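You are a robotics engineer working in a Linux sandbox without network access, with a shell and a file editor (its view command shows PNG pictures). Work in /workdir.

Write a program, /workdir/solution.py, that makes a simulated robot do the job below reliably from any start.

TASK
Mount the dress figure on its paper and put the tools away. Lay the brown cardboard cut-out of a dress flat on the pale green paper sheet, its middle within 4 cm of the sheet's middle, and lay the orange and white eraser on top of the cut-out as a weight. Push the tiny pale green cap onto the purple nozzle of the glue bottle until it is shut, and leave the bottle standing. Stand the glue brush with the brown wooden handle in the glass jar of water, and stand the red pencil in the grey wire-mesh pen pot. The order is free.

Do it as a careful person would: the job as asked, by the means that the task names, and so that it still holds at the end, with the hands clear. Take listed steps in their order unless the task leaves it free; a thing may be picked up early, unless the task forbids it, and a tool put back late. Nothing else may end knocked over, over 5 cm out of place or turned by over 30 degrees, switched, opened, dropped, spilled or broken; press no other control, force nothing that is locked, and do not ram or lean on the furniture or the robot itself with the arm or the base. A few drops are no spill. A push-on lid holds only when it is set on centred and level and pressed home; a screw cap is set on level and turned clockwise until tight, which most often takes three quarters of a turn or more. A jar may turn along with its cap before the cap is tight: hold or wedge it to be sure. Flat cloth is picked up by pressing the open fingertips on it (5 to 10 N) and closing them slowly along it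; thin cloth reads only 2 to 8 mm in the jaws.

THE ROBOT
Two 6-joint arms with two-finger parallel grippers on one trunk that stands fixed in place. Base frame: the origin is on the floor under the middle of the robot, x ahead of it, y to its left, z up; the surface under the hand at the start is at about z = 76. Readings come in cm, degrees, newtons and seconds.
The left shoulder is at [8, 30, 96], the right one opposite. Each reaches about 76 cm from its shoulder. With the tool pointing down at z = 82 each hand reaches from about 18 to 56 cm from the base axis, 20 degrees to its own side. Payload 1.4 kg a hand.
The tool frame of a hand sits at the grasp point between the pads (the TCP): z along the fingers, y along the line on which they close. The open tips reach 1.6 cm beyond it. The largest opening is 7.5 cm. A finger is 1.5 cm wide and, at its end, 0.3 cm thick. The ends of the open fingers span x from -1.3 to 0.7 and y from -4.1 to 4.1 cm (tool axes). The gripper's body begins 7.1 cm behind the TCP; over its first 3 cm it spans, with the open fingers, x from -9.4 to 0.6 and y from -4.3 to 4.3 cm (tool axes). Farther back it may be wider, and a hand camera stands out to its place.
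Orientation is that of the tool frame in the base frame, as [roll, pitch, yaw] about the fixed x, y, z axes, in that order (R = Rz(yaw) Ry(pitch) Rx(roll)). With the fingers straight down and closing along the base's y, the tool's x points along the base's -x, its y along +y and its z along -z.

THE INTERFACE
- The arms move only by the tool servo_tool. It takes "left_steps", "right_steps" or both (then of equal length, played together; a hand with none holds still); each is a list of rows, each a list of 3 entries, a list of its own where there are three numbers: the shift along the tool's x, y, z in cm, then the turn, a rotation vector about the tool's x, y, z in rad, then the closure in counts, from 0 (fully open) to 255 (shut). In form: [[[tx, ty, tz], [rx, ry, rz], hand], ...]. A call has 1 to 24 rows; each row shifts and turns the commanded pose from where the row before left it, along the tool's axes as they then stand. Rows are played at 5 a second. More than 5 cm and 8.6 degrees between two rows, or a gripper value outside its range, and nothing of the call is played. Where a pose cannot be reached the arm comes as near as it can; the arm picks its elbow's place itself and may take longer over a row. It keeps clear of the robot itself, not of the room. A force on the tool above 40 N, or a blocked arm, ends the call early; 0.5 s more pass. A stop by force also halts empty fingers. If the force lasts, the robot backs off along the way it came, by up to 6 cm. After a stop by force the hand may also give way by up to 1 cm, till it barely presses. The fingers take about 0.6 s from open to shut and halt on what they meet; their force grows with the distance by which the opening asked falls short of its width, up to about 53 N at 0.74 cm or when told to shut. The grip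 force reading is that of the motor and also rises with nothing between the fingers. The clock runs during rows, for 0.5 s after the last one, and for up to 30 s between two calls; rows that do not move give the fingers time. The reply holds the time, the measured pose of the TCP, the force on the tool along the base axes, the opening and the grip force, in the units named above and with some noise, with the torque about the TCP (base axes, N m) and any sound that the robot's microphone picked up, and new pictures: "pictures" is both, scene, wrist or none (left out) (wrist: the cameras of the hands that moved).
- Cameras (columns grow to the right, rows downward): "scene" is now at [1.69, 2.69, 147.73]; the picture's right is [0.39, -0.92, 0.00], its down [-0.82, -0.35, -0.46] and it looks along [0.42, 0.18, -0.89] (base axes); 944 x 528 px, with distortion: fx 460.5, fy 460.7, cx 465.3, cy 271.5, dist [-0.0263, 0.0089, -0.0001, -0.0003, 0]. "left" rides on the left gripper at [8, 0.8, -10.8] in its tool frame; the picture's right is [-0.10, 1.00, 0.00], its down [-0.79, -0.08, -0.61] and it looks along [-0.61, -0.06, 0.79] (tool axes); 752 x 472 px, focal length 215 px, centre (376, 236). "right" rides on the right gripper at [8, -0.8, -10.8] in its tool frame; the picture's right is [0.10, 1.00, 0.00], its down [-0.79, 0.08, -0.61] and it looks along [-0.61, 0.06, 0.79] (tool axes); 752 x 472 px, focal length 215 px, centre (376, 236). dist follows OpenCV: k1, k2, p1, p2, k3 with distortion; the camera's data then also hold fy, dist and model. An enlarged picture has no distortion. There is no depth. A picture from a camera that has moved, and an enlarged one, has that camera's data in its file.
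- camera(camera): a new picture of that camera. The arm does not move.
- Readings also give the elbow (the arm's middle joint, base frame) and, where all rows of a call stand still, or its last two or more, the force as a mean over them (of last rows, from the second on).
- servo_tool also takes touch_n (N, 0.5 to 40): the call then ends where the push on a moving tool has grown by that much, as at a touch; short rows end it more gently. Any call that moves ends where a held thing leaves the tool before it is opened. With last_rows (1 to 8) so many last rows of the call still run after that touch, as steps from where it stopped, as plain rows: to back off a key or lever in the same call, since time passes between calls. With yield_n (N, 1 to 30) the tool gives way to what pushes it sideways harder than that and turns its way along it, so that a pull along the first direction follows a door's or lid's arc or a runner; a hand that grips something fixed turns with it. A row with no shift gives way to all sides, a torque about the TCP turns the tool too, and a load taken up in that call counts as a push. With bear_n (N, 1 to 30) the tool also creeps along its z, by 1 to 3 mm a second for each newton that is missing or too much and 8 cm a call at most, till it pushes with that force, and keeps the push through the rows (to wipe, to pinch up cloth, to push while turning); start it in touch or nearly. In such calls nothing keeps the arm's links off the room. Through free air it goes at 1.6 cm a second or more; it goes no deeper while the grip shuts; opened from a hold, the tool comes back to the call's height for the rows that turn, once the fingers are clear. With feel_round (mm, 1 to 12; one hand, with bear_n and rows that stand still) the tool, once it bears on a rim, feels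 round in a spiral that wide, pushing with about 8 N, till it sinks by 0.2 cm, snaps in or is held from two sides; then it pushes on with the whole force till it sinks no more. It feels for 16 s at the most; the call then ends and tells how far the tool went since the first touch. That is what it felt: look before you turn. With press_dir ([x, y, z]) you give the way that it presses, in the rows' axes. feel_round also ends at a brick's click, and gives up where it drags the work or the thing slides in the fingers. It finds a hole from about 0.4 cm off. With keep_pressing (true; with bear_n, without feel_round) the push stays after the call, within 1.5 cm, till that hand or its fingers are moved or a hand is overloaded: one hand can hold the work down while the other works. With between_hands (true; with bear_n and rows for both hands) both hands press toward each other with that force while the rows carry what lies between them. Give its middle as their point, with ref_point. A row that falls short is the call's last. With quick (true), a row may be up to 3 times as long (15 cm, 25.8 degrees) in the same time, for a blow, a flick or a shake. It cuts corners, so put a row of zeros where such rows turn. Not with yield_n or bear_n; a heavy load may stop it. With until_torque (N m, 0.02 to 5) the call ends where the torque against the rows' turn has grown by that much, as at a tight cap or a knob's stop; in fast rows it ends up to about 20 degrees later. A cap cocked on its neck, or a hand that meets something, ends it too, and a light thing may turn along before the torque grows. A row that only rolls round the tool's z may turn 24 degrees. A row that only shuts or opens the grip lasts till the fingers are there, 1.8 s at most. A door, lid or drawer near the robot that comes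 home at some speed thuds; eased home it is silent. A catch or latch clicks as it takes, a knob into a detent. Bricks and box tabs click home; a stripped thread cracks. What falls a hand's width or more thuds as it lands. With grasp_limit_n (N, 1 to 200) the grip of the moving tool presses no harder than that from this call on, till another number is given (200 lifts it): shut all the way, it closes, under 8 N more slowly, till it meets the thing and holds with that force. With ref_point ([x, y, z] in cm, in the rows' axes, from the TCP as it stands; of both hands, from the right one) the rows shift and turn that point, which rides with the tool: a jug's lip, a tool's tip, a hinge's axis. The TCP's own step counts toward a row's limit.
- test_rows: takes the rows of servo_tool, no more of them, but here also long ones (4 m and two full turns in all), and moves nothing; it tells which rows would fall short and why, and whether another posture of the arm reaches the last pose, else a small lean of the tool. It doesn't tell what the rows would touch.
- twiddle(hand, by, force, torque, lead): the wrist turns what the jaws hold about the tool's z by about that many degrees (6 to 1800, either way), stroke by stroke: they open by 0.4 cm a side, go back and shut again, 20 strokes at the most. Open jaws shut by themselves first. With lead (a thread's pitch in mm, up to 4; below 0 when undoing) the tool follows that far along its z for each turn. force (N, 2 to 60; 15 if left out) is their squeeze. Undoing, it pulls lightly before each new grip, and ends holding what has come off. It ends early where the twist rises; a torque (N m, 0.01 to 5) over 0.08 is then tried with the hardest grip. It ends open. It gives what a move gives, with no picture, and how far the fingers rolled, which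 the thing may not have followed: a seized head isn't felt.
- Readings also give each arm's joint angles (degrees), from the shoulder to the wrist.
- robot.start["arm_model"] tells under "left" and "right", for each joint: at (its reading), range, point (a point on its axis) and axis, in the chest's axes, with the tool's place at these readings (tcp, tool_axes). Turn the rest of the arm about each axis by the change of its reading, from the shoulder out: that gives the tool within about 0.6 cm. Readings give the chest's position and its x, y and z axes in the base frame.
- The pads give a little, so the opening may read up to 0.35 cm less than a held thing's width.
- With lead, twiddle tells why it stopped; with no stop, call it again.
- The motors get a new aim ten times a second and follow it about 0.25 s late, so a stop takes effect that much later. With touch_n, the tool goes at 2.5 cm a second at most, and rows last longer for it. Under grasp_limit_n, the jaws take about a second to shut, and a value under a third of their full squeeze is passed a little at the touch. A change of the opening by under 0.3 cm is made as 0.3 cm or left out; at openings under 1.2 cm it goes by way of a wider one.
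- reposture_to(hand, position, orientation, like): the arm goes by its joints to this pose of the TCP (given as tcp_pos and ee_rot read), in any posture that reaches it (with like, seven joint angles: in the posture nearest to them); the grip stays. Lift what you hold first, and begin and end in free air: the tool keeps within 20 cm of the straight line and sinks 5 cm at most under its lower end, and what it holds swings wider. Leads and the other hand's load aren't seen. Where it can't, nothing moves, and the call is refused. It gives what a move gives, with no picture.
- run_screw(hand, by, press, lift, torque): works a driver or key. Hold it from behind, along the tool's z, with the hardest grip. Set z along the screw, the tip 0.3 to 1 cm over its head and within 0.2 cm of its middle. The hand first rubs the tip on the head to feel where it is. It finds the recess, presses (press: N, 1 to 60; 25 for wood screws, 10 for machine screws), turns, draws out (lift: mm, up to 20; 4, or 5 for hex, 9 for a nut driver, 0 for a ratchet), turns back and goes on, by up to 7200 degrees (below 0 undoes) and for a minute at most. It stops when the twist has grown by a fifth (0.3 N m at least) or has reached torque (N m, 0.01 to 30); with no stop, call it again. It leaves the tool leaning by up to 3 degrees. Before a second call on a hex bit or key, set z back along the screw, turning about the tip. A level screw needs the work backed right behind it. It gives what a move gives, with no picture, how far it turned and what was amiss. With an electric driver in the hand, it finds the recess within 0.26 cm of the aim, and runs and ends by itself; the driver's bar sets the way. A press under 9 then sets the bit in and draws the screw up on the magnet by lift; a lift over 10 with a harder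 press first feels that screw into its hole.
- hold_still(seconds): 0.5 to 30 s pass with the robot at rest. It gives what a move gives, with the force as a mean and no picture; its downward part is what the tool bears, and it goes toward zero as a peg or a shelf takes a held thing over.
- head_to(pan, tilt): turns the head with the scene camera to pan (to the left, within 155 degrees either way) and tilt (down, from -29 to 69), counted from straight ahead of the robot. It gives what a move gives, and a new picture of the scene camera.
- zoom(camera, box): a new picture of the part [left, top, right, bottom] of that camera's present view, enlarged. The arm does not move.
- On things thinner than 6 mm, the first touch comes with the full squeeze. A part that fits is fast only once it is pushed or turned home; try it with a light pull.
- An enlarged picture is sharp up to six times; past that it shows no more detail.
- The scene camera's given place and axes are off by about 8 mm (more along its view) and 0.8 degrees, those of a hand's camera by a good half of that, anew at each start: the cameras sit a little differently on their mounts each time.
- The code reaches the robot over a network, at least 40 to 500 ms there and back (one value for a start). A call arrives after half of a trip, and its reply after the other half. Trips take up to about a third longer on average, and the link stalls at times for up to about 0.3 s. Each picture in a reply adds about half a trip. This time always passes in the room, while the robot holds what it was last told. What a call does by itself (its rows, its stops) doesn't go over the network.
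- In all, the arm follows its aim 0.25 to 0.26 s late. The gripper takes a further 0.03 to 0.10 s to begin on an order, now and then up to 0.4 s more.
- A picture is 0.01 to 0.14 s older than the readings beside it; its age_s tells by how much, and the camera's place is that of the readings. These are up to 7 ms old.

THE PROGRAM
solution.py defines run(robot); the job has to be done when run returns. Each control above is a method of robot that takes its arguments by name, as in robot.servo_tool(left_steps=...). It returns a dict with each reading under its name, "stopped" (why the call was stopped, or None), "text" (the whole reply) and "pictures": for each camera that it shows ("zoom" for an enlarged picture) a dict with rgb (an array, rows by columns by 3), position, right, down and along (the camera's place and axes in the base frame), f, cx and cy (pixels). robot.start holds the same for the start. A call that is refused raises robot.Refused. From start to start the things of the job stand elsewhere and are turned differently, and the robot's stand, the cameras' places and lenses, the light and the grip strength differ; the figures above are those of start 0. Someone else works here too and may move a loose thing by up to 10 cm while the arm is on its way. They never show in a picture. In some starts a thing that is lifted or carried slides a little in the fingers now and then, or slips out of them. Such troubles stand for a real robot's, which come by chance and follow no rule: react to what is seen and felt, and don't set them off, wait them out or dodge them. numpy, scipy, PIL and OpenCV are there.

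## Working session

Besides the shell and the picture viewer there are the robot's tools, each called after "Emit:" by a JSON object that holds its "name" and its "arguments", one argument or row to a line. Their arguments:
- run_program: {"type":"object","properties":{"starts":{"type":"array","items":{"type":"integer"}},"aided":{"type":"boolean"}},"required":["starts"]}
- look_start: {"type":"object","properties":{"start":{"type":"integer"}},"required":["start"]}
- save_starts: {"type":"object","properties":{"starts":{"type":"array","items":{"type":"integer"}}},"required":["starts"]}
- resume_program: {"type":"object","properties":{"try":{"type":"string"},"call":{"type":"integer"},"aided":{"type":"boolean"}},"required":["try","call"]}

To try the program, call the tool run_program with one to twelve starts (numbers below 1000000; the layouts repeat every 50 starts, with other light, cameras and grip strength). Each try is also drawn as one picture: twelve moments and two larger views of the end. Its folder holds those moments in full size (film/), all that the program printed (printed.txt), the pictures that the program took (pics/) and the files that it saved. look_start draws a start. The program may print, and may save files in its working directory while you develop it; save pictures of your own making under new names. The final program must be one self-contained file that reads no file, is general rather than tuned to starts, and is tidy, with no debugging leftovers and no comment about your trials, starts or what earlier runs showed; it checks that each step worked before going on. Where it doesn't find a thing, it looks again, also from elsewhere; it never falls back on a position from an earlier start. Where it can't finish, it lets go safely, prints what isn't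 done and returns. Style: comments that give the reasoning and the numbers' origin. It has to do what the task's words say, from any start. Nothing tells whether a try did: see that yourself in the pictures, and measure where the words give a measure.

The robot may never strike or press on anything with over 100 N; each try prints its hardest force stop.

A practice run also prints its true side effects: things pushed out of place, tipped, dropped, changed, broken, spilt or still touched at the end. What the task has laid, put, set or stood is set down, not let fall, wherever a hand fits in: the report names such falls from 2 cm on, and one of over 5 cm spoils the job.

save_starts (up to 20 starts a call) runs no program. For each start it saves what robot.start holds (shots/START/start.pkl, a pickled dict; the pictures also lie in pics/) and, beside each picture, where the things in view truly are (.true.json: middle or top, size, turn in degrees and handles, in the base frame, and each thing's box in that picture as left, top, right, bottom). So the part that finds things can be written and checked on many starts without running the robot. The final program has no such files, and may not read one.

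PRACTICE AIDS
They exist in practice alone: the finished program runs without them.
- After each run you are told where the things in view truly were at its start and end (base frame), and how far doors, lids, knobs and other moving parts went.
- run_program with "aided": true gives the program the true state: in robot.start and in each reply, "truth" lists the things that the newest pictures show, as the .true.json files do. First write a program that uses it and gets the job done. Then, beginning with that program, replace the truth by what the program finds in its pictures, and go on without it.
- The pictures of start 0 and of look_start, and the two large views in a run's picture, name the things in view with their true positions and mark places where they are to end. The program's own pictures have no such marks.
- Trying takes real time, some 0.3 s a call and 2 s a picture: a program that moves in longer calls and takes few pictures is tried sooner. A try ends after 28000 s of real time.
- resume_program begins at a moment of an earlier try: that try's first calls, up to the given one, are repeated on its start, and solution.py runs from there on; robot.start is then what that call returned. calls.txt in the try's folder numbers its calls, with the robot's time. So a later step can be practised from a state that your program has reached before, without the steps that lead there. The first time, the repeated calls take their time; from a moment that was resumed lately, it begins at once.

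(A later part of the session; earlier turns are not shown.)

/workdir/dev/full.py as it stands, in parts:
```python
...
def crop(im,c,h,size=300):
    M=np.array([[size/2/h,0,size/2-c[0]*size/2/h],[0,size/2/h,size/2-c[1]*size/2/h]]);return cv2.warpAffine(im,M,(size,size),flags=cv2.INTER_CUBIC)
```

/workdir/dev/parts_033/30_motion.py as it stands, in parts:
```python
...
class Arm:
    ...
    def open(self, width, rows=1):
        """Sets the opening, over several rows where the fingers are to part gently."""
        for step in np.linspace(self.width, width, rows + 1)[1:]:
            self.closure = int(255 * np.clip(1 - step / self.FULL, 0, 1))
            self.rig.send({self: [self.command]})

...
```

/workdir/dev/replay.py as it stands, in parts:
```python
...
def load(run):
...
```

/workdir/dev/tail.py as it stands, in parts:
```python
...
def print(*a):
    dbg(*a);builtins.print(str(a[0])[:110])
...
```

Emit:
{"name": "run_program", "arguments": {
  "starts": [450,451,452,453,454,455,456,457,458,459],
  "aided": true
}}

```text
start 450: the program ran to its end; ended at 337 s after 173 calls; force stops 0; side effects: none; picture: runs/034_start450/film.png
truly, at the start (base frame, cm): cardboard dress cut-out middle [57.0, -18.0, 76.2], turned -42.0 degrees; green paper sheet middle [34.0, -7.0, 76.2], its own corners [[23.1, 7.6, 76.1], [23.9, -22.0, 77.0], [44.9, -21.3, 77.4], [44.1, 8.1, 76.1]], 100% lying open; eraser middle [65.8, 2.2, 76.6], turned 81.0 degrees; glue bottle middle [48.0, 12.3, 82.4], turned 113.0 degrees; glue brush middle [31.8, 39.0, 76.6], turned -95.0 degrees; brush water jar middle [58.0, -1.2, 80.4], turned -158.0 degrees; pencil middle [46.6, 33.0, 76.4], turned 107.0 degrees; pen pot middle [68.1, 15.4, 80.9],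 turned 11.0 degrees; glue bottle cap middle [38.0, 15.0, 77.1], turned -90.0 degrees; rolled paper rose middle [57.0, -48.5, 76.6], turned -90.0 degrees; masking tape roll middle [65.0, 40.0, 76.9], turned -90.0 degrees; rolled paper rose middle [61.5, -52.5, 76.6], turned -90.0 degrees; cardboard base middle [34.9, 64.8, 76.5], turned 0.0 degrees; wooden star middle [71.0, -47.2, 76.2], turned -80.0 degrees; photo frame middle [77.6, 31.6, 76.5], turned -90.0 degrees; lake photo middle [56.5, 66.5, 76.1], its own corners [[51.3, 69.1, 76.0], [52.1, 62.7, 76.0], [61.7, 63.9, 76.0], [60.9, 70.3, 76.0]], 100% lying open
truly, at the end (base frame, cm): cardboard dress cut-out middle [33.8, -7.7, 76.2], turned -61.0 degrees; green paper sheet middle [34.0, -7.2, 76.1], its own corners [[23.0, 7.3, 76.1], [24.1, -22.3, 77.0], [45.1, -21.4, 77.4], [44.0, 8.1, 76.1]], 100% lying open; eraser middle [34.2, -5.3, 76.9], turned 58.0 degrees; glue bottle middle [48.0, 12.3, 82.4], turned 113.0 degrees; glue brush middle [58.3, -3.2, 84.3], turned 100.0 degrees; brush water jar middle [58.0, -1.2, 80.4], turned -158.0 degrees; pencil middle [69.4, 14.6, 83.5], turned 150.0 degrees; pen pot middle [68.1, 15.4, 80.9], turned 11.0 degrees; cardboard base middle [34.9, 64.8, 76.5], turned 0.0 degrees
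truly, parts that move: glue gun stand turns from 0 (shut) to 95 (open) degrees: 0.2 at the start, 0.2 to 0.2 on the way, 0.2 at the end; glue gun trigger slides from 0 (shut) to 11 (open) mm: -0 at the start, -0 to -0 on the way, -0 at the end; glue gun switch slides from 0 (shut) to 7 (open) mm: 0 at the start, 0 to 0 on the way, 0 at the end; glue stick in the gun slides from 0 (shut) to 52 (open) mm: 0 at the start, 0 to 0 on the way, 0 at the end; printer power key slides from 0 (shut) to 2 (open) mm: -0 at the start, -0 to -0 on the way, -0 at the end; printer print key slides from 0 (shut) to 2 (open) mm: -0 at the start, -0 to -0 on the way, -0 at the end; printer lid turns from 0 (shut) to 105 (open) degrees: -0 at the start, -0 to -0 on the way, -0 at the end
Looking again: the cut-out is not to be seen from above
Done: all five steps are checked.

start 451: the program ran to its end; ended at 299 s after 158 calls; force stops 0; side effects: none; picture: runs/034_start451/film.png
truly, at the start (base frame, cm): cardboard dress cut-out middle [45.0, -15.0, 76.2], turned 0.0 degrees; green paper sheet middle [29.0, -12.0, 76.2], its own corners [[18.1, 2.6, 76.1], [18.9, -27.0, 77.0], [39.9, -26.3, 77.4], [39.1, 3.1, 76.1]], 100% lying open; eraser middle [46.7, -1.3, 76.6], turned -86.0 degrees; glue bottle middle [38.4, 6.5, 82.4], turned 68.0 degrees; glue brush middle [37.9, 39.9, 76.6], turned 162.0 degrees; brush water jar middle [55.1, -0.4, 80.4], turned 126.0 degrees; pencil middle [29.0, 30.3, 76.4], turned 18.0 degrees; pen pot middle [52.6, 16.6, 80.9], turned -63.0 degrees; masking tape roll middle [60.0, 35.0, 76.9], turned -90.0 degrees; glue bottle cap middle [33.0, 10.0, 77.1], turned -90.0 degrees; rolled paper rose middle [52.0, -53.5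, 76.6], turned -90.0 degrees; rolled paper rose middle [58.5, -52.5, 76.6], turned -90.0 degrees; cardboard base middle [29.9, 59.8, 76.5], turned 0.0 degrees; rolled paper rose middle [56.5, -57.5, 76.6], turned -90.0 degrees; photo frame middle [72.6, 26.6, 76.5], turned -90.0 degrees; lake photo middle [51.5, 61.5, 76.1], its own corners [[46.3, 64.1, 76.0], [47.1, 57.7, 76.0], [56.7, 58.9, 76.0], [55.9, 65.3, 76.0]], 100% lying open
truly, at the end (base frame, cm): cardboard dress cut-out middle [29.5, -12.3, 76.2], turned 9.0 degrees; green paper sheet middle [29.5, -11.9, 76.1], its own corners [[18.5, 2.6, 76.1], [19.5, -27.0, 77.0], [40.5, -26.2, 77.4], [39.5, 3.3, 76.1]], 100% lying open; eraser middle [29.0, -13.9, 76.9], turned -120.0 degrees; glue bottle middle [38.4, 6.5, 82.4], turned 69.0 degrees; glue brush middle [57.1, -0.4, 84.3], turned -176.0 degrees; brush water jar middle [55.1, -0.4, 80.4], turned 126.0 degrees; pencil middle [52.9, 15.0, 83.6], turned -77.0 degrees; pen pot middle [52.6, 16.6, 80.9], turned -63.0 degrees; cardboard base middle [29.9, 59.8, 76.5], turned 0.0 degrees; lake photo middle [51.5, 61.5, 76.1], its own corners [[46.3, 64.1, 76.0], [47.1, 57.7, 76.0], [56.7, 58.9, 76.0], [55.9, 65.3, 76.0]], 100% lying open
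truly, parts that move: glue gun switch slides from 0 (shut) to 7 (open) mm: 0 at the start, 0 to 0 on the way, 0 at the end; glue gun stand turns from 0 (shut) to 95 (open) degrees: 0.2 at the start, 0.2 to 0.2 on the way, 0.2 at the end; printer power key slides from 0 (shut) to 2 (open) mm: -0 at the start, -0 to -0 on the way, -0 at the end; printer print key slides from 0 (shut) to 2 (open) mm: -0 at the start, -0 to -0 on the way, -0 at the end
Done: all five steps are checked.

start 452: the program ran to its end; ended at 304 s after 167 calls; force stops 0; side effects: none; picture: runs/034_start452/film.png
truly, at the start (base frame, cm): cardboard dress cut-out middle [40.2, -10.6, 76.2], turned -4.0 degrees; green paper sheet middle [24.0, -7.0, 76.2], its own corners [[13.1, 7.6, 76.1], [13.9, -22.0, 77.0], [34.9, -21.3, 77.4], [34.1, 8.1, 76.1]], 100% lying open; eraser middle [55.2, -9.2, 76.6], turned -154.0 degrees; glue bottle middle [34.3, 11.5, 82.4], turned 172.0 degrees; glue brush middle [43.3, 35.3, 76.6], turned -57.0 degrees; brush water jar middle [55.0, 2.0, 80.4], turned -17.0 degrees; pencil middle [41.0, 20.0, 76.4], turned 30.0 degrees; pen pot middle [60.5, 14.3, 80.9], turned -143.0 degrees; masking tape roll middle [55.0, 40.0, 76.9], turned -90.0 degrees; glue bottle cap middle [28.0, 15.0, 77.1], turned -90.0 degrees; rolled paper rose middle [47.0, -48.5, 76.6], turned -90.0 degrees; rolled paper rose middle [53.5, -47.5, 76.6], turned -90.0 degrees; rolled paper rose middle [51.5, -52.5, 76.6], turned -90.0 degrees; photo frame middle [67.6, 31.6, 76.5], turned -90.0 degrees; wooden star middle [59.6, -52.6, 76.2], turned -50.0 degrees; ruler middle [71.5, -30.0, 76.1], turned -91.0 degrees
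truly, at the end (base frame, cm): cardboard dress cut-out middle [23.4, -7.4, 76.2], turned -9.0 degrees; green paper sheet middle [23.3, -6.9, 76.1], its own corners [[12.4, 7.7, 76.1], [13.3, -21.9, 77.0], [34.3, -21.2, 77.4], [33.4, 8.3, 76.1]], 100% lying open; eraser middle [23.5, -9.5, 76.9], turned -80.0 degrees; glue bottle middle [34.3, 11.5, 82.4], turned 172.0 degrees; glue brush middle [55.8, 0.1, 84.3], turned 110.0 degrees; brush water jar middle [55.0, 2.0, 80.4], turned -17.0 degrees; pencil middle [60.6, 12.7, 83.6], turned -82.0 degrees; pen pot middle [60.5, 14.3, 80.9], turned -143.0 degrees; cardboard base middle [24.9, 64.8, 76.5], turned 0.0 degrees; lake photo middle [46.5, 66.5, 76.1], its own corners [[41.3, 69.1, 76.0], [42.1, 62.7, 76.0], [51.7, 63.9, 76.0], [50.9, 70.3, 76.0]], 100% lying open; rolled paper rose middle [47.0, -48.5, 76.6], turned -90.0 degrees; poppies photo middle [47.5, 76.0, 76.2], its own corners [[43.2, 79.9, 76.0], [42.2, 73.6, 76.0], [51.8, 72.1, 76.0], [52.8, 78.4, 76.0]], 100% lying open; rolled paper rose middle [51.5, -52.5, 76.6], turned -90.0 degrees
truly, parts that move: glue gun stand turns from 0 (shut) to 95 (open) degrees: 0.2 at the start, 0.2 to 0.2 on the way, 0.2 at the end; glue gun trigger slides from 0 (shut) to 11 (open) mm: -0 at the start, -0 to -0 on the way, -0 at the end; glue stick in the gun slides from 0 (shut) to 52 (open) mm: 0 at the start, 0 to 0 on the way, 0 at the end; printer print key slides from 0 (shut) to 2 (open) mm: -0 at the start, -0 to -0 on the way, -0 at the end; printer power key slides from 0 (shut) to 2 (open) mm: -0 at the start, -0 to -0 on the way, -0 at the end; printer lid turns from 0 (shut) to 105 (open) degrees: -0 at the start, -0 to -0 on the way, -0 at the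 end
Done: all five steps are checked.

start 453: the program ran to its end; ended at 1505 s after 800 calls; force stops 0; side effects: green sheet was pushed out of place; picture: runs/034_start453/film.png
truly, at the start (base frame, cm): cardboard dress cut-out middle [48.1, -21.2, 76.2], turned 75.0 degrees; green paper sheet middle [24.0, -17.0, 76.2], its own corners [[13.1, -2.4, 76.1], [13.9, -32.0, 77.0], [34.9, -31.3, 77.4], [34.1, -1.9, 76.1]], 100% lying open; eraser middle [53.4, -13.1, 76.6], turned -179.0 degrees; glue bottle middle [25.7, 10.7, 82.4], turned -63.0 degrees; glue brush middle [22.4, 19.8, 76.6], turned 12.0 degrees; brush water jar middle [58.6, -0.2, 80.4], turned -27.0 degrees; pencil middle [46.5, 18.0, 76.4], turned -90.0 degrees; pen pot middle [48.1, -1.4, 80.9], turned 6.0 degrees; masking tape roll middle [55.0, 30.0, 76.9], turned -90.0 degrees; lake photo middle [46.5, 56.5, 76.1], its own corners [[41.3, 59.1, 76.0], [42.1, 52.7, 76.0], [51.7, 53.9, 76.0], [50.9, 60.3, 76.0]], 100% lying open; glue bottle cap middle [28.0, 5.0, 77.1], turned -90.0 degrees; cardboard strut middle [60.0, 51.0, 76.2], turned -102.0 degrees; cardboard base middle [24.9, 54.8, 76.5], turned 0.0 degrees; photo frame middle [67.6, 21.6, 76.5], turned -90.0 degrees; rolled paper rose middle [47.0, -58.5, 76.6], turned -90.0 degrees; rolled paper rose middle [53.5, -57.5, 76.6], turned -90.0 degrees
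truly, at the end (base frame, cm): cardboard dress cut-out middle [34.1, -1.6, 76.3], turned 150.0 degrees; green paper sheet middle [36.3, -1.5, 78.8], its own corners [[43.7, -13.9, 85.5], [39.0, 10.5, 81.6], [31.8, 12.3, 80.5], [28.4, -8.2, 81.2]], 50% lying open; eraser middle [53.4, -13.1, 76.6], turned -179.0 degrees; glue bottle middle [25.7, 10.7, 82.4], turned -63.0 degrees; glue brush middle [60.6, -1.3, 84.6], turned 160.0 degrees; brush water jar middle [58.6, -0.2, 80.4], turned -27.0 degrees; pencil middle [49.2, -2.5, 83.5], turned 141.0 degrees; pen pot middle [48.1, -1.4, 80.9], turned 6.0 degrees; cardboard base middle [24.9, 54.8, 76.5], turned 0.0 degrees; lake photo middle [46.5, 56.5, 76.1], its own corners [[41.3, 59.1, 76.0], [42.1, 52.7, 76.0], [51.7, 53.9, 76.0], [50.9, 60.3, 76.0]], 100% lying open; rolled paper rose middle [47.0, -58.5, 76.6], turned -90.0 degrees; poppies photo middle [47.5, 66.0, 76.2], its own corners [[43.2, 69.9, 76.0], [42.2, 63.6, 76.0], [51.8, 62.1, 76.0], [52.8, 68.4, 76.0]], 100% lying open; rolled paper rose middle [51.5, -62.5, 76.6], turned -90.0 degrees
truly, parts that move: printer power key slides from 0 (shut) to 2 (open) mm: -0 at the start, -0 to -0 on the way, -0 at the end; printer print key slides from 0 (shut) to 2 (open) mm: -0 at the start, -0 to -0 on the way, -0 at the end; glue gun stand turns from 0 (shut) to 95 (open) degrees: 0.2 at the start, 0.2 to 0.2 on the way, 0.2 at the end; glue gun switch slides from 0 (shut) to 7 (open) mm: 0 at the start, 0 to 0 on the way, 0 at the end; glue stick in the gun slides from 0 (shut) to 52 (open) mm: 0 at the start, 0 to 0 on the way, 0 at the end; printer lid turns from 0 (shut) to 105 (open) degrees: -0 at the start, -0 to -0 on the way, -0 at the end
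Looking again: the sheet is not where it was
Looking again: stopped in row 5 (right hand): the held thing left the tool; the commanded pose is now the meas
Looking again: the sheet is not where it was
Looking again: the sheet is not where it was
Looking again: the cap lies otherwise than planned for
Looking again: the jaws did not close on the cut-out
Looking again: the cap lies otherwise than planned for
Looking again: the cap is not to be seen from above
Looking again: the cap is not to be seen from above
Looking again: the cap is not to be seen from above
Looking again: the cap is not to be seen from above
Looking again: the cap is not to be seen from above
Not done: lay the cut-out on the sheet; lay the eraser on the cut-out; push the cap onto the bottle

start 454: the program ran to its end; ended at 534 s after 279 calls; force stops 0; side effects: none; picture: runs/034_start454/film.png
truly, at the start (base frame, cm): cardboard dress cut-out middle [44.0, -10.8, 76.2], turned 50.0 degrees; green paper sheet middle [24.0, -7.0, 76.2], its own corners [[13.1, 7.6, 76.1], [13.9, -22.0, 77.0], [34.9, -21.3, 77.4], [34.1, 8.1, 76.1]], 100% lying open; eraser middle [58.2, -4.0, 76.6], turned 155.0 degrees; glue bottle middle [43.6, 16.7, 82.4], turned 121.0 degrees; glue brush middle [25.7, 36.2, 76.6], turned -54.0 degrees; brush water jar middle [41.1, 4.8, 80.4], turned 43.0 degrees; pencil middle [24.4, 21.3, 76.4], turned 178.0 degrees; pen pot middle [54.5, 17.4, 80.9], turned -3.0 degrees; masking tape roll middle [55.0, 40.0, 76.9], turned -90.0 degrees; glue bottle cap middle [28.0, 15.0, 77.1], turned -90.0 degrees; rolled paper rose middle [47.0, -48.5, 76.6], turned -90.0 degrees; rolled paper rose middle [53.5, -47.5, 76.6], turned -90.0 degrees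; rolled paper rose middle [51.5, -52.5, 76.6], turned -90.0 degrees; photo frame middle [67.6, 31.6, 76.5], turned -90.0 degrees; wooden star middle [59.6, -52.6, 76.2], turned -50.0 degrees; ruler middle [71.5, -30.0, 76.1], turned -91.0 degrees
truly, at the end (base frame, cm): cardboard dress cut-out middle [23.3, -7.0, 76.2], turned -177.0 degrees; green paper sheet middle [23.3, -7.0, 76.5], its own corners [[12.4, 7.5, 76.1], [13.3, -22.1, 76.7], [34.1, -20.9, 79.4], [33.3, 8.2, 77.1]], 100% lying open; eraser middle [23.5, -7.1, 77.0], turned -38.0 degrees; glue bottle middle [43.6, 16.7, 82.4], turned 120.0 degrees; glue brush middle [42.8, 3.6, 84.3], turned 155.0 degrees; brush water jar middle [41.1, 4.8, 80.4], turned 43.0 degrees; pencil middle [54.6, 15.9, 83.5], turned 105.0 degrees; pen pot middle [54.5, 17.4, 80.9], turned -3.0 degrees; cardboard base middle [24.9, 64.8, 76.5], turned 0.0 degrees; rolled paper rose middle [47.0, -48.5, 76.6], turned -90.0 degrees; lake photo middle [46.5, 66.5, 76.1], its own corners [[41.3, 69.1, 76.0], [42.1, 62.7, 76.0], [51.7, 63.9, 76.0], [50.9, 70.3, 76.0]], 100% lying open; rolled paper rose middle [51.5, -52.5, 76.6], turned -90.0 degrees; poppies photo middle [47.5, 76.0, 76.2], its own corners [[43.2, 79.9, 76.0], [42.2, 73.6, 76.0], [51.8, 72.1, 76.0], [52.8, 78.4, 76.0]], 100% lying open
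truly, parts that move: glue gun switch slides from 0 (shut) to 7 (open) mm: 0 at the start, 0 to 0 on the way, 0 at the end; glue gun stand turns from 0 (shut) to 95 (open) degrees: 0.2 at the start, 0.2 to 0.2 on the way, 0.2 at the end; glue gun trigger slides from 0 (shut) to 11 (open) mm: -0 at the start, -0 to -0 on the way, -0 at the end; glue stick in the gun slides from 0 (shut) to 52 (open) mm: 0 at the start, 0 to 0 on the way, 0 at the end; printer print key slides from 0 (shut) to 2 (open) mm: -0 at the start, -0 to -0 on the way, -0 at the end; printer power key slides from 0 (shut) to 2 (open) mm: -0 at the start, -0 to -0 on the way, -0 at the end
Looking again: stopped in row 7 (right hand): the held thing left the tool; the commanded pose is now the meas
Looking again: stopped in row 6 (right hand): the held thing left the tool; the commanded pose is now the meas
Looking again: the eraser is not to be seen from above
Done: all five steps are checked.

start 455: the program ran to its end; ended at 366 s after 187 calls; force stops 0; side effects: none; picture: runs/034_start455/film.png
truly, at the start (base frame, cm): cardboard dress cut-out middle [58.2, -20.2, 76.2], turned 36.0 degrees; green paper sheet middle [29.0, -12.0, 76.2], its own corners [[18.1, 2.6, 76.1], [18.9, -27.0, 77.0], [39.9, -26.3, 77.4], [39.1, 3.1, 76.1]], 100% lying open; eraser middle [57.5, -6.3, 76.6], turned -9.0 degrees; glue bottle middle [43.4, 3.9, 82.4], turned 162.0 degrees; glue brush middle [31.2, 37.5, 76.6], turned -131.0 degrees; brush water jar middle [45.0, 12.0, 80.4], turned -162.0 degrees; pencil middle [31.8, 19.3, 76.4], turned -9.0 degrees; pen pot middle [65.8, 8.9, 80.9], turned 68.0 degrees; masking tape roll middle [60.0, 35.0, 76.9], turned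 -90.0 degrees; glue bottle cap middle [33.0, 10.0, 77.1], turned -90.0 degrees; rolled paper rose middle [52.0, -53.5, 76.6], turned -90.0 degrees; rolled paper rose middle [58.5, -52.5, 76.6], turned -90.0 degrees; cardboard base middle [29.9, 59.8, 76.5], turned 0.0 degrees; rolled paper rose middle [56.5, -57.5, 76.6], turned -90.0 degrees; photo frame middle [72.6, 26.6, 76.5], turned -90.0 degrees; lake photo middle [51.5, 61.5, 76.1], its own corners [[46.3, 64.1, 76.0], [47.1, 57.7, 76.0], [56.7, 58.9, 76.0], [55.9, 65.3, 76.0]], 100% lying open
truly, at the end (base frame, cm): cardboard dress cut-out middle [29.2, -11.7, 76.2], turned -88.0 degrees; green paper sheet middle [29.1, -11.4, 76.1], its own corners [[17.6, 2.7, 76.1], [19.6, -26.8, 77.0], [40.5, -25.3, 77.4], [38.6, 4.0, 76.1]], 100% lying open; eraser middle [27.4, -11.2, 76.9], turned 122.0 degrees; glue bottle middle [43.3, 3.9, 82.4], turned 162.0 degrees; glue brush middle [45.2, 9.9, 84.3], turned 97.0 degrees; brush water jar middle [45.0, 12.0, 80.4], turned -162.0 degrees; pencil middle [67.1, 8.0, 83.6], turned -44.0 degrees; pen pot middle [65.8, 8.9, 80.9], turned 68.0 degrees; cardboard base middle [29.9, 59.8, 76.5], turned 0.0 degrees; lake photo middle [51.5, 61.5, 76.1], its own corners [[46.3, 64.1, 76.0], [47.1, 57.7, 76.0], [56.7, 58.9, 76.0], [55.9, 65.3, 76.0]], 100% lying open; rolled paper rose middle [52.0, -53.5, 76.6], turned -90.0 degrees
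truly, parts that move: glue gun stand turns from 0 (shut) to 95 (open) degrees: 0.2 at the start, 0.2 to 0.2 on the way, 0.2 at the end; printer power key slides from 0 (shut) to 2 (open) mm: -0 at the start, -0 to -0 on the way, -0 at the end; printer print key slides from 0 (shut) to 2 (open) mm: -0 at the start, -0 to -0 on the way, -0 at the end; printer lid turns from 0 (shut) to 105 (open) degrees: -0 at the start, -0 to -0 on the way, -0 at the end
Done: all five steps are checked.

start 456: the program ran to its end; ended at 342 s after 176 calls; force stops 0; side effects: none; picture: runs/034_start456/film.png
truly, at the start (base frame, cm): cardboard dress cut-out middle [52.2, -18.3, 76.2], turned 73.0 degrees; green paper sheet middle [29.0, -12.0, 76.2], its own corners [[18.1, 2.6, 76.1], [18.9, -27.0, 77.0], [39.9, -26.3, 77.4], [39.1, 3.1, 76.1]], 100% lying open; eraser middle [65.8, -10.9, 76.6], turned -42.0 degrees; glue bottle middle [42.0, 13.4, 82.4], turned 77.0 degrees; glue brush middle [40.4, 38.6, 76.6], turned -14.0 degrees; brush water jar middle [50.9, -1.9, 80.4], turned -67.0 degrees; pencil middle [36.4, 22.0, 76.4], turned 4.0 degrees; pen pot middle [54.4, 11.3, 80.9], turned -38.0 degrees; masking tape roll middle [60.0, 35.0, 76.9], turned -90.0 degrees; glue bottle cap middle [33.0, 10.0, 77.1], turned -90.0 degrees; rolled paper rose middle [52.0, -53.5, 76.6], turned -90.0 degrees; rolled paper rose middle [58.5, -52.5, 76.6], turned -90.0 degrees; cardboard base middle [29.9, 59.8, 76.5], turned 0.0 degrees; rolled paper rose middle [56.5, -57.5, 76.6], turned -90.0 degrees; photo frame middle [72.6, 26.6, 76.5], turned -90.0 degrees; lake photo middle [51.5, 61.5, 76.1], its own corners [[46.3, 64.1, 76.0], [47.1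, 57.7, 76.0], [56.7, 58.9, 76.0], [55.9, 65.3, 76.0]], 100% lying open
truly, at the end (base frame, cm): cardboard dress cut-out middle [29.2, -12.2, 76.2], turned 140.0 degrees; green paper sheet middle [28.9, -12.0, 76.1], its own corners [[18.0, 2.5, 76.1], [18.8, -27.1, 77.0], [39.8, -26.3, 77.4], [39.0, 3.1, 76.2]], 100% lying open; eraser middle [29.3, -10.8, 76.9], turned 90.0 degrees; glue bottle middle [41.9, 13.4, 82.4], turned 78.0 degrees; glue brush middle [52.6, -0.7, 84.3], turned -153.0 degrees; brush water jar middle [50.9, -1.9, 80.4], turned -67.0 degrees; pencil middle [55.1, 9.8, 83.6], turned -74.0 degrees; pen pot middle [54.4, 11.3, 80.9], turned -38.0 degrees; cardboard base middle [29.9, 59.8, 76.5], turned 0.0 degrees; lake photo middle [51.5, 61.5, 76.1], its own corners [[46.3, 64.1, 76.0], [47.1, 57.7, 76.0], [56.7, 58.9, 76.0], [55.9, 65.3, 76.0]], 100% lying open; rolled paper rose middle [52.0, -53.5, 76.6], turned -90.0 degrees
truly, parts that move: glue gun stand turns from 0 (shut) to 95 (open) degrees: 0.2 at the start, 0.2 to 0.2 on the way, 0.2 at the end; printer print key slides from 0 (shut) to 2 (open) mm: -0 at the start, -0 to -0 on the way, -0 at the end; glue gun trigger slides from 0 (shut) to 11 (open) mm: -0 at the start, -0 to -0 on the way, -0 at the end; printer power key slides from 0 (shut) to 2 (open) mm: -0 at the start, -0 to -0 on the way, -0 at the end
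Done: all five steps are checked.

start 457: the program ran to its end; ended at 340 s after 175 calls; force stops 0; side effects: none; picture: runs/034_start457/film.png
truly, at the start (base frame, cm): cardboard dress cut-out middle [46.8, -14.7, 76.2], turned -178.0 degrees; green paper sheet middle [29.0, -12.0, 76.2], its own corners [[18.1, 2.6, 76.1], [18.9, -27.0, 77.0], [39.9, -26.3, 77.4], [39.1, 3.1, 76.1]], 100% lying open; eraser middle [57.8, -0.2, 76.6], turned -74.0 degrees; glue bottle middle [43.3, 10.3, 82.4], turned -49.0 degrees; glue brush middle [47.7, 28.6, 76.6], turned 52.0 degrees; brush water jar middle [47.9, -1.8, 80.4], turned -9.0 degrees; pencil middle [28.2, 29.4, 76.4], turned -88.0 degrees; pen pot middle [55.6, 10.8, 80.9], turned 2.0 degrees; masking tape roll middle [60.0, 35.0, 76.9], turned -90.0 degrees; glue bottle cap middle [33.0, 10.0, 77.1], turned -90.0 degrees; rolled paper rose middle [52.0, -53.5, 76.6], turned -90.0 degrees; rolled paper rose middle [58.5, -52.5, 76.6], turned -90.0 degrees; cardboard base middle [29.9, 59.8, 76.5], turned 0.0 degrees; rolled paper rose middle [56.5, -57.5, 76.6], turned -90.0 degrees; photo frame middle [72.6, 26.6, 76.5], turned -90.0 degrees; lake photo middle [51.5, 61.5, 76.1], its own corners [[46.3, 64.1, 76.0], [47.1, 57.7, 76.0], [56.7, 58.9, 76.0], [55.9, 65.3, 76.0]], 100% lying open
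truly, at the end (base frame, cm): cardboard dress cut-out middle [28.5, -11.9, 76.2], turned -87.0 degrees; green paper sheet middle [28.9, -11.6, 76.1], its own corners [[18.1, 2.9, 76.1], [18.8, -26.6, 77.0], [39.8, -26.0, 77.4], [39.1, 3.5, 76.1]], 100% lying open; eraser middle [27.7, -12.7, 76.9], turned -56.0 degrees; glue bottle middle [43.3, 10.3, 82.4], turned -49.0 degrees; glue brush middle [46.0, -2.5, 84.3], turned 15.0 degrees; brush water jar middle [47.9, -1.8, 80.4], turned -9.0 degrees; pencil middle [56.5, 9.4, 83.6], turned -68.0 degrees; pen pot middle [55.6, 10.8, 80.9], turned 2.0 degrees; cardboard base middle [29.9, 59.8, 76.5], turned 0.0 degrees; lake photo middle [51.5, 61.5, 76.1], its own corners [[46.3, 64.1, 76.0], [47.1, 57.7, 76.0], [56.7, 58.9, 76.0], [55.9, 65.3, 76.0]], 100% lying open; rolled paper rose middle [52.0, -53.5, 76.6], turned -90.0 degrees
truly, parts that move: glue gun stand turns from 0 (shut) to 95 (open) degrees: 0.2 at the start, 0.2 to 0.2 on the way, 0.2 at the end; printer power key slides from 0 (shut) to 2 (open) mm: -0 at the start, -0 to -0 on the way, -0 at the end; printer print key slides from 0 (shut) to 2 (open) mm: -0 at the start, -0 to -0 on the way, -0 at the end
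Done: all five steps are checked.

start 458: the program ran to its end; ended at 333 s after 172 calls; force stops 0; side effects: none; picture: runs/034_start458/film.png
truly, at the start (base frame, cm): cardboard dress cut-out middle [60.9, -13.5, 76.2], turned -35.0 degrees; green paper sheet middle [34.0, -7.0, 76.2], its own corners [[23.1, 7.6, 76.1], [23.9, -22.0, 77.0], [44.9, -21.3, 77.4], [44.1, 8.1, 76.1]], 100% lying open; eraser middle [62.5, 0.1, 76.6], turned 88.0 degrees; glue bottle middle [50.4, 15.6, 82.4], turned 175.0 degrees; glue brush middle [37.1, 41.8, 76.6], turned 90.0 degrees; brush water jar middle [58.5, 9.6, 80.4], turned -95.0 degrees; pencil middle [43.1, 24.1, 76.4], turned -150.0 degrees; pen pot middle [68.8, 18.7, 80.9], turned -16.0 degrees; glue bottle cap middle [38.0, 15.0, 77.1], turned -90.0 degrees; rolled paper rose middle [57.0, -48.5, 76.6], turned -90.0 degrees; masking tape roll middle [65.0, 40.0, 76.9], turned -90.0 degrees; rolled paper rose middle [63.5, -47.5, 76.6], turned -90.0 degrees; rolled paper rose middle [61.5, -52.5, 76.6], turned -90.0 degrees; cardboard base middle [34.9, 64.8, 76.5], turned 0.0 degrees; wooden star middle [71.0, -47.2, 76.2], turned -80.0 degrees; wooden star middle [69.6, -52.6, 76.2], turned -50.0 degrees
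truly, at the end (base frame, cm): cardboard dress cut-out middle [33.9, -7.2, 76.2], turned -91.0 degrees; green paper sheet middle [33.9, -6.5, 76.2], its own corners [[23.3, 8.3, 76.1], [23.5, -21.3, 77.0], [44.4, -21.1, 77.4], [44.3, 8.4, 76.1]], 100% lying open; eraser middle [34.5, -7.8, 76.9], turned -26.0 degrees; glue bottle middle [50.3, 15.6, 82.4], turned 175.0 degrees; glue brush middle [59.2, 7.7, 84.3], turned 114.0 degrees; brush water jar middle [58.5, 9.6, 80.4], turned -95.0 degrees; pencil middle [69.8, 17.5, 83.5], turned 139.0 degrees; pen pot middle [68.8, 18.7, 80.9], turned -16.0 degrees; cardboard base middle [34.9, 64.8, 76.5], turned 0.0 degrees
truly, parts that move: glue gun stand turns from 0 (shut) to 95 (open) degrees: 0.2 at the start, 0.2 to 0.2 on the way, 0.2 at the end; glue stick in the gun slides from 0 (shut) to 52 (open) mm: 0 at the start, 0 to 0 on the way, 0 at the end; printer print key slides from 0 (shut) to 2 (open) mm: -0 at the start, -0 to -0 on the way, -0 at the end; printer power key slides from 0 (shut) to 2 (open) mm: -0 at the start, -0 to -0 on the way, -0 at the end; printer lid turns from 0 (shut) to 105 (open) degrees: -0 at the start, -0 to -0 on the way, -0 at the end
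Done: all five steps are checked.

start 459: the program ran to its end; ended at 278 s after 157 calls; force stops 0; side effects: none; picture: runs/034_start459/film.png
truly, at the start (base frame, cm): cardboard dress cut-out middle [42.3, -10.6, 76.2], turned -7.0 degrees; green paper sheet middle [24.0, -12.0, 76.2], its own corners [[13.1, 2.6, 76.1], [13.9, -27.0, 77.0], [34.9, -26.3, 77.4], [34.1, 3.1, 76.1]], 100% lying open; eraser middle [52.7, -15.1, 76.6], turned 5.0 degrees; glue bottle middle [38.8, 7.3, 82.4], turned -106.0 degrees; glue brush middle [23.6, 21.4, 76.6], turned 95.0 degrees; brush water jar middle [56.2, 1.9, 80.4], turned 90.0 degrees; pencil middle [39.0, 31.3, 76.4], turned 92.0 degrees; pen pot middle [46.1, 19.3, 80.9], turned -7.0 degrees; masking tape roll middle [55.0, 35.0, 76.9], turned -90.0 degrees; glue bottle cap middle [28.0, 10.0, 77.1], turned -90.0 degrees; rolled paper rose middle [47.0, -53.5, 76.6], turned -90.0 degrees; rolled paper rose middle [53.5, -52.5, 76.6], turned -90.0 degrees; photo frame middle [67.6, 26.6, 76.5], turned -90.0 degrees; rolled paper rose middle [51.5, -57.5, 76.6], turned -90.0 degrees; wooden star middle [61.0, -52.2, 76.2], turned -80.0 degrees; ruler middle [71.5, -35.0, 76.1], turned -91.0 degrees
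truly, at the end (base frame, cm): cardboard dress cut-out middle [24.1, -12.5, 76.2], turned -19.0 degrees; green paper sheet middle [24.0, -12.0, 76.1], its own corners [[13.1, 2.6, 76.1], [13.9, -27.0, 77.0], [34.9, -26.3, 77.4], [34.1, 3.1, 76.2]], 100% lying open; eraser middle [23.7, -12.2, 76.9], turned 80.0 degrees; glue bottle middle [38.8, 7.3, 82.4], turned -106.0 degrees; glue brush middle [56.4, -0.1, 84.3], turned 100.0 degrees; brush water jar middle [56.2, 1.9, 80.4], turned 90.0 degrees; pencil middle [46.6, 17.8, 83.6], turned -74.0 degrees; pen pot middle [46.1, 19.3, 80.9], turned -7.0 degrees; cardboard base middle [24.9, 59.8, 76.5], turned 0.0 degrees; lake photo middle [46.5, 61.5, 76.1], its own corners [[41.3, 64.1, 76.0], [42.1, 57.7, 76.0], [51.7, 58.9, 76.0], [50.9, 65.3, 76.0]], 100% lying open; rolled paper rose middle [47.0, -53.5, 76.6], turned -90.0 degrees; poppies photo middle [47.5, 71.0, 76.2], its own corners [[43.2, 74.9, 76.0], [42.2, 68.6, 76.0], [51.8, 67.1, 76.0], [52.8, 73.4, 76.0]], 100% lying open; rolled paper rose middle [51.5, -57.5, 76.6], turned -90.0 degrees
truly, parts that move: glue gun switch slides from 0 (shut) to 7 (open) mm: 0 at the start, 0 to 0 on the way, 0 at the end; printer power key slides from 0 (shut) to 2 (open) mm: -0 at the start, -0 to -0 on the way, -0 at the end; glue gun stand turns from 0 (shut) to 95 (open) degrees: 0.2 at the start, 0.2 to 0.2 on the way, 0.2 at the end; printer print key slides from 0 (shut) to 2 (open) mm: -0 at the start, -0 to -0 on the way, -0 at the end
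Done: all five steps are checked.
```

```bash
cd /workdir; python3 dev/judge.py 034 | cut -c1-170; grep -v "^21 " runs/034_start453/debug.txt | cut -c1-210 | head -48
```

```text
034_start450 fig 0.5 t0 er [1.5 1.9] y29 m0.2 t0 snap True pencil z[76.2, 90.8] brush z[76.2, 92.4] {} F20 []
034_start451 fig 0.4 t0 er [-1.5  0.7] y-39 m2.5 t0 snap True pencil z[76.3, 91.0] brush z[76.2, 92.4] {'sheet': 0.5} F20 []
034_start452 fig 0.5 t0 er [-2.1 -0.4] y19 m2.8 t0 snap True pencil z[76.3, 90.8] brush z[76.2, 92.4] {'sheet': 0.7} F17 []
034_start453 fig 2.2 t1 er [ 0.3 22.5] y-59 m-19.8 t0 snap False pencil z[76.2, 90.8] brush z[76.2, 93.1] {'sheet': 19.8} F13 []
034_start454 fig 0.0 t0 er [0.1 0.2] y49 m2.6 t0 snap True pencil z[76.2, 90.8] brush z[76.2, 92.5] {'sheet': 0.7} F19 []
034_start455 fig 0.3 t0 er [-1.8  0.6] y-60 m2.7 t0 snap True pencil z[76.3, 90.9] brush z[76.2, 92.4] {'sheet': 0.6} F18 []
034_start456 fig 0.4 t0 er [-1.1 -0.8] y40 m2.3 t0 snap True pencil z[76.3, 90.9] brush z[76.2, 92.4] {} F17 []
034_start457 fig 0.5 t0 er [-0.8 -0.8] y-59 m2.3 t0 snap True pencil z[76.3, 91.0] brush z[76.2, 92.4] {} F17 []
034_start458 fig 0.7 t0 er [ 0.6 -0.6] y-25 m2.0 t0 snap True pencil z[76.2, 90.8] brush z[76.2, 92.4] {'sheet': 0.5} F19 []
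034_start459 fig 0.5 t0 er [0.2 0.5] y9 m2.3 t0 snap True pencil z[76.3, 90.9] brush z[76.2, 92.4] {} F19 []
24    spot cut-out hand True 0.98/0.97 [ 46.85 -21.61  76.  ] ([48.1, -21.2, 76.2], 75.0, 0)
24   measure cut-out True
29 lifted cut-out r tilt10 w3.06 bel [ 46.63 -21.6   80.1 ] true ([48.2, -21.2, 80.1], 75.0, 1) tgt (array([ 23.09, -17.66,  76.  ]), ([24.0, -17.0, 76.2], None, None))
31    remains sheet 0.99
31   measure sheet True
31 over cut-out r tilt10 w3.03 bel [ 23.09 -17.56  79.99] true ([24.4, -16.7, 80.1], 150.0, 0) tgt (array([ 23.09, -17.66,  76.  ]), ([24.0, -17.0, 76.2], None, None))
36   lift_off [ 21.65 -19.88  78.03]
37    remains sheet 0.02
40    remains sheet 0.06
40   measure sheet False
41   make_way [ 31.08 -13.6   96.77]
42    spot sheet 1 False -0.29/-0.41 [ 27.78 -17.47  76.  ] ([34.1, -6.1, 97.9], None, None)
42 Looking again: the sheet is not where it was
86 Looking again: stopped in row 5 (right hand): the held thing left the tool; the commanded pose is now the measured one
95    spot sheet 1 True 0.27/0.23 [ 31.09 -11.62  76.  ] ([34.8, -6.4, 77.9], None, None)
95    spot cap 1 True 0.76/0.57 [27.68  9.97 76.  ] 0.58/0.51 [34.84 -5.06 76.75] ([28.0, 5.0, 77.1], -90.0, 0)
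113    spot cut-out 11 True 0.73/0.54 [ 33.35 -11.34  76.  ] ([34.2, -10.5, 76.3], 152.0, 2)
113  plan MountFigure cut-out 2.0 right
117    spot cut-out hand True 0.77/0.75 [ 33.16 -10.96  76.  ] ([34.2, -10.5, 76.3], 152.0, 2)
117   measure cut-out True
122   lift_off [ 31.52 -13.67  77.89]
124 lifted cut-out r tilt0 w3.13 bel [ 33.11 -10.93  80.1 ] true ([34.2, -10.2, 80.4], 152.0, 3) tgt (array([ 31.09, -11.62,  76.  ]), ([34.4, -6.3, 80.8], None, None))
127    remains sheet nan
127   measure sheet False
128   make_way [ 37.44  -4.56 102.01]
129    spot sheet 1 False -0.34/-0.28 [ 48.72 -15.28  76.  ] ([41.3, -12.6, 99.0], None, None)
129 Looking again: the sheet is not where it was
132 over cut-out r tilt0 w3.09 bel [ 29.88 -11.93  79.86] true ([30.8, -11.4, 80.2], -150.0, 4) tgt None
138   lift_off [ 31.24 -14.83  77.78]
145    spot pot 1 False 0.25/0.26 [47.22 -2.08 76.  ] ([48.1, -1.4, 80.9], 6.0, 0)
145    spot sheet 1 True 0.30/0.19 [21.75  3.03 76.  ] ([32.5, 0.4, 81.2], None, None)
145    spot cut-out 1 True 0.58/0.52 [ 29.75 -12.25  76.  ] ([30.5, -11.6, 76.2], -150.0, 0)
145    spot cap 1 True 0.67/0.51 [26.32 12.86 76.  ] 0.64/0.47 [25.33 12.05 76.75] ([28.0, 5.0, 77.1], -90.0, 0)
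163    spot pot 11 False 0.30/0.23 [ 97.42 -15.58  76.  ] ([48.1, -1.4, 80.9], 6.0, 0)
163    spot pot 11 False 0.43/0.36 [47.27 -2.9  76.  ] ([48.1, -1.4, 80.9], 6.0, 0)
181    spot pot 11 False 0.33/0.25 [ 97.35 -15.43  76.  ] ([48.1, -1.4, 80.9], 6.0, 0)
181    spot pot 11 True 0.58/0.47 [47.45 -2.   76.  ] ([48.1, -1.4, 80.9], 6.0, 0)
181  plan MountFigure cut-out 2.2 right
185    spot cut-out hand True 0.73/0.69 [ 29.64 -12.1   76.  ] ([30.5, -11.6, 76.2], -150.0, 0)
185   measure cut-out True
190 lifted cut-out r tilt10 w3.06 bel [ 29.6  -12.28  80.26] true ([30.3, -11.3, 80.3], -150.0, 0) tgt (array([21.75,  3.03, 76.  ]), ([33.0, 0.8, 81.1], None, None))
193    remains sheet nan
193   measure sheet False
194   make_way [ 39.38   6.17 105.47]
195    spot sheet 1 False -0.16/-0.19 [13.31  3.22 76.  ] ([45.2, -1.2, 93.6], None, None)
195 Looking again: the sheet is not where it was
198 over cut-out r tilt10 w3.03 bel [33.87  0.1  80.13] true ([35.2, 1.0, 80.0], 150.0, 1) tgt None
204   lift_off [32.44 -2.11 78.54]
```

View /workdir/runs/034_start453/film.png

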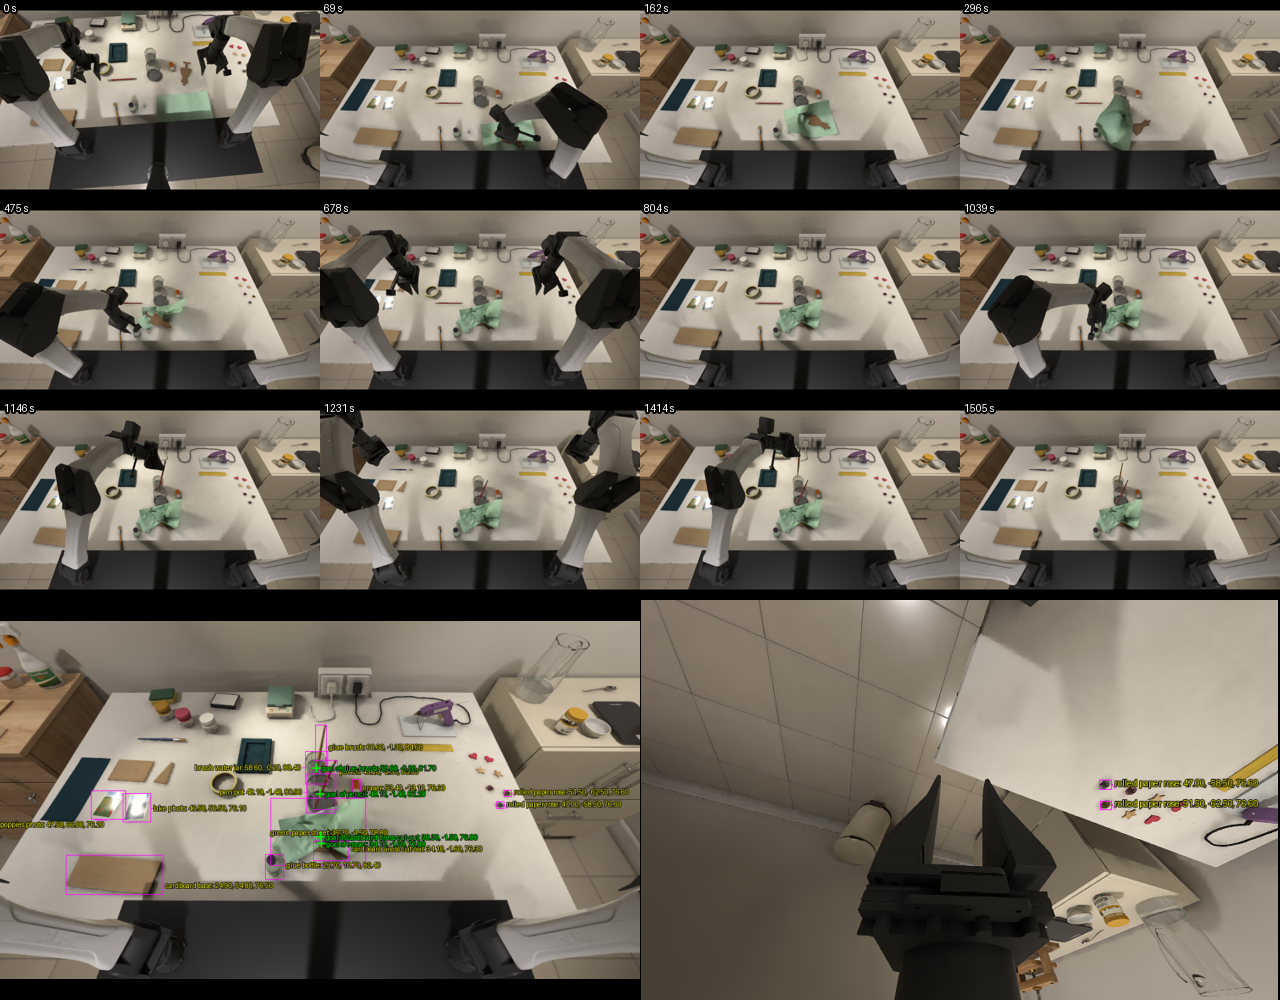

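```bash
cd /workdir; cat dev/calls.py; python3 - <<'E'
import pickle,numpy as np
from PIL import Image
f=open('/workdir/runs/034_start453/log.pkl','rb');log=pickle.load(f)[:60]
for i in range(28,46):
    n,k,r=log[i];T={t['name']:t for t in r.get('truth',[])};s=T.get('green paper sheet');c=T.get('cardboard dress cut-out')
    print(i,n,len(k.get('right_steps',[])),r.get('clock'),r.get('right_tcp_pos'),r.get('right_wrist_force'),r.get('right_width'),r.get('right_gripper_force'),s and (s['centre'],s.get('corners')),c and c['centre'])
ims=[Image.fromarray(log[i][2]['pictures']['scene']['rgb']).crop((380,200,760,440)).resize((760,480)) for i in(31,37,40,42)]
o=Image.new('RGB',(1520,960))
for i,m in enumerate(ims):o.paste(m,(760*(i%2),480*(i//2)))
o.save('/tmp/z.png')
E
```

```text
import pickle,sys,numpy as np,glob
run=glob.glob(f'/workdir/runs/{sys.argv[1]}*')[0];log=pickle.load(open(run+'/log.pkl','rb'));a,b=int(sys.argv[2]),int(sys.argv[3]);nm=sys.argv[4:] 
for i in range(a,min(b+1,len(log))):
    n,k,r=log[i]
    if 'clock' not in r: print(i,n);continue
    s='left' if 'left_steps' in k or k.get('camera')=='left' else 'right'
    t=[(x['centre'],x.get('yaw'),x.get('tilt')) for x in r.get('truth',[]) if any(m==x['name'][-len(m):] for m in nm)]
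    print(i,n[:5],s[0],len(k.get(s+'_steps',[])),r['clock'],r[s+'_tcp_pos'],r[s+'_ee_rot'],'F',r[s+'_wrist_force'],'w',r[s+'_width'],r[s+'_gripper_force'],t,(r.get('stopped') or '')[:40],r.get('heard',''))
28 servo_tool 4 56.8 [45.43, -20.3, 77.65] [-1.0, -0.1, 4.4] 3.06 12.7 ([24.0, -17.0, 76.2], [[34.9, -31.3, 77.4], [34.1, -1.9, 76.1], [13.1, -2.4, 76.1], [13.9, -32.0, 77.0]]) [48.4, -21.2, 76.2]
29 servo_tool 5 58.6 [45.19, -20.28, 81.8] [7.7, 1.2, -2.3] 3.06 15.4 ([24.0, -17.0, 76.2], [[34.9, -31.3, 77.4], [34.1, -1.9, 76.1], [13.1, -2.4, 76.1], [13.9, -32.0, 77.0]]) [48.2, -21.2, 80.1]
30 servo_tool 19 63.7 [22.38, -18.94, 81.58] [2.6, 0.4, -1.3] 3.03 14.9 ([24.0, -17.0, 76.2], [[34.9, -31.3, 77.4], [34.1, -1.9, 76.1], [13.1, -2.4, 76.1], [13.9, -32.0, 77.0]]) [24.4, -16.7, 80.1]
31 camera 0 None None None None None ([24.0, -17.0, 76.2], [[34.9, -31.3, 77.4], [34.1, -1.9, 76.1], [13.1, -2.4, 76.1], [13.9, -32.0, 77.0]]) [24.4, -16.7, 80.1]
32 servo_tool 7 66.0 [22.27, -19.08, 78.32] [0.3, 0.1, 0.9] 3.03 14.8 ([24.0, -17.0, 76.2], [[34.9, -31.3, 77.4], [34.1, -1.9, 76.1], [13.1, -2.4, 76.1], [13.9, -32.0, 77.0]]) [24.3, -16.8, 76.9]
33 servo_tool 6 67.8 [22.22, -19.1, 77.61] [1.8, 2.3, 5.3] 3.03 14.2 ([24.0, -16.8, 76.9], [[35.8, -30.3, 77.8], [32.1, -1.2, 77.1], [13.2, -3.1, 79.1], [14.9, -32.3, 76.5]]) [24.2, -16.9, 76.2]
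34 servo_tool 4 69.3 [22.16, -19.03, 77.6] [-2.8, -2.7, 6.2] 3.03 14.4 ([24.0, -16.8, 76.9], [[35.8, -30.3, 77.9], [32.1, -1.2, 77.4], [13.1, -3.2, 79.4], [14.9, -32.3, 76.5]]) [24.2, -16.9, 76.2]
35 servo_tool 3 70.5 [22.14, -19.13, 77.76] [0.0, 1.2, -1.7] 3.03 15.0 ([24.1, -16.8, 77.0], [[35.7, -30.2, 78.5], [32.1, -1.1, 76.9], [13.1, -3.2, 79.5], [14.9, -32.2, 76.5]]) [24.2, -16.9, 76.3]
36 servo_tool 4 71.9 [22.18, -19.09, 77.71] [-0.1, -0.2, 0.7] 3.03 14.5 ([26.0, -12.6, 77.9], [[37.0, -0.1, 76.9], [19.2, 1.4, 84.7], [14.1, -25.2, 76.6], [33.8, -27.8, 79.8]]) [24.3, -16.9, 76.3]
37 camera 0 None None None None None ([26.0, -12.6, 77.9], [[36.8, 0.0, 76.3], [19.4, 0.9, 85.4], [14.1, -25.2, 76.7], [33.2, -27.8, 80.6]]) [24.3, -16.9, 76.3]
38 servo_tool 10 74.9 [22.42, -19.03, 81.66] [-1.0, 0.9, -2.4] 3.03 14.3 ([26.2, -12.8, 81.4], [[36.1, 0.7, 82.8], [19.1, -2.8, 92.5], [15.0, -24.9, 76.2], [33.8, -27.8, 81.3]]) [24.4, -16.7, 80.1]
39 servo_tool 4 77.4 [22.3, -19.01, 81.58] [1.9, 1.1, -0.1] 3.03 14.2 ([26.2, -12.8, 81.3], [[36.1, 0.7, 82.5], [19.0, -2.4, 92.2], [15.0, -24.9, 76.2], [33.6, -27.8, 81.6]]) [24.4, -16.8, 80.1]
40 camera 0 None None None None None ([26.2, -12.8, 81.3], [[36.1, 0.7, 82.6], [19.0, -2.5, 92.2], [15.0, -24.9, 76.2], [33.7, -27.8, 81.5]]) [24.4, -16.8, 80.1]
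41 servo_tool 11 81.6 [31.68, -12.81, 96.63] [0.5, 0.0, -2.4] 3.03 13.9 ([34.2, -6.0, 97.9], [[40.7, -18.7, 93.7], [33.2, 0.4, 110.1], [20.3, -2.1, 105.9], [40.6, -20.1, 91.7]]) [33.7, -10.3, 96.5]
42 camera 0 None None None None None ([34.1, -6.1, 97.9], [[40.8, -18.8, 94.3], [33.1, 1.0, 109.7], [20.2, -2.4, 106.2], [40.6, -20.3, 92.3]]) [33.7, -10.3, 96.5]
43 servo_tool 4 83.3 [31.68, -12.81, 96.64] [-0.1, -0.4, -2.5] 3.03 13.8 ([34.2, -5.7, 97.9], [[39.8, -5.3, 108.6], [32.9, 0.6, 110.2], [20.1, -2.4, 106.0], [40.9, -19.5, 91.6]]) [33.7, -10.3, 96.5]
44 servo_tool 4 85.7 [31.69, -12.8, 96.08] [-0.7, -0.4, 2.0] 3.03 14.0 ([34.5, -5.1, 97.4], [[41.0, -11.7, 86.5], [27.6, 0.7, 92.9], [20.1, -2.5, 105.1], [40.9, -18.4, 89.9]]) [33.7, -10.3, 96.0]
45 servo_tool 4 87.2 [31.68, -12.88, 95.87] [2.6, 2.6, 1.8] 3.03 14.2 ([34.4, -5.1, 97.2], [[41.0, -11.7, 86.2], [27.5, 0.6, 92.7], [20.0, -2.5, 104.9], [40.9, -18.4, 89.7]]) [33.7, -10.3, 95.7]
```

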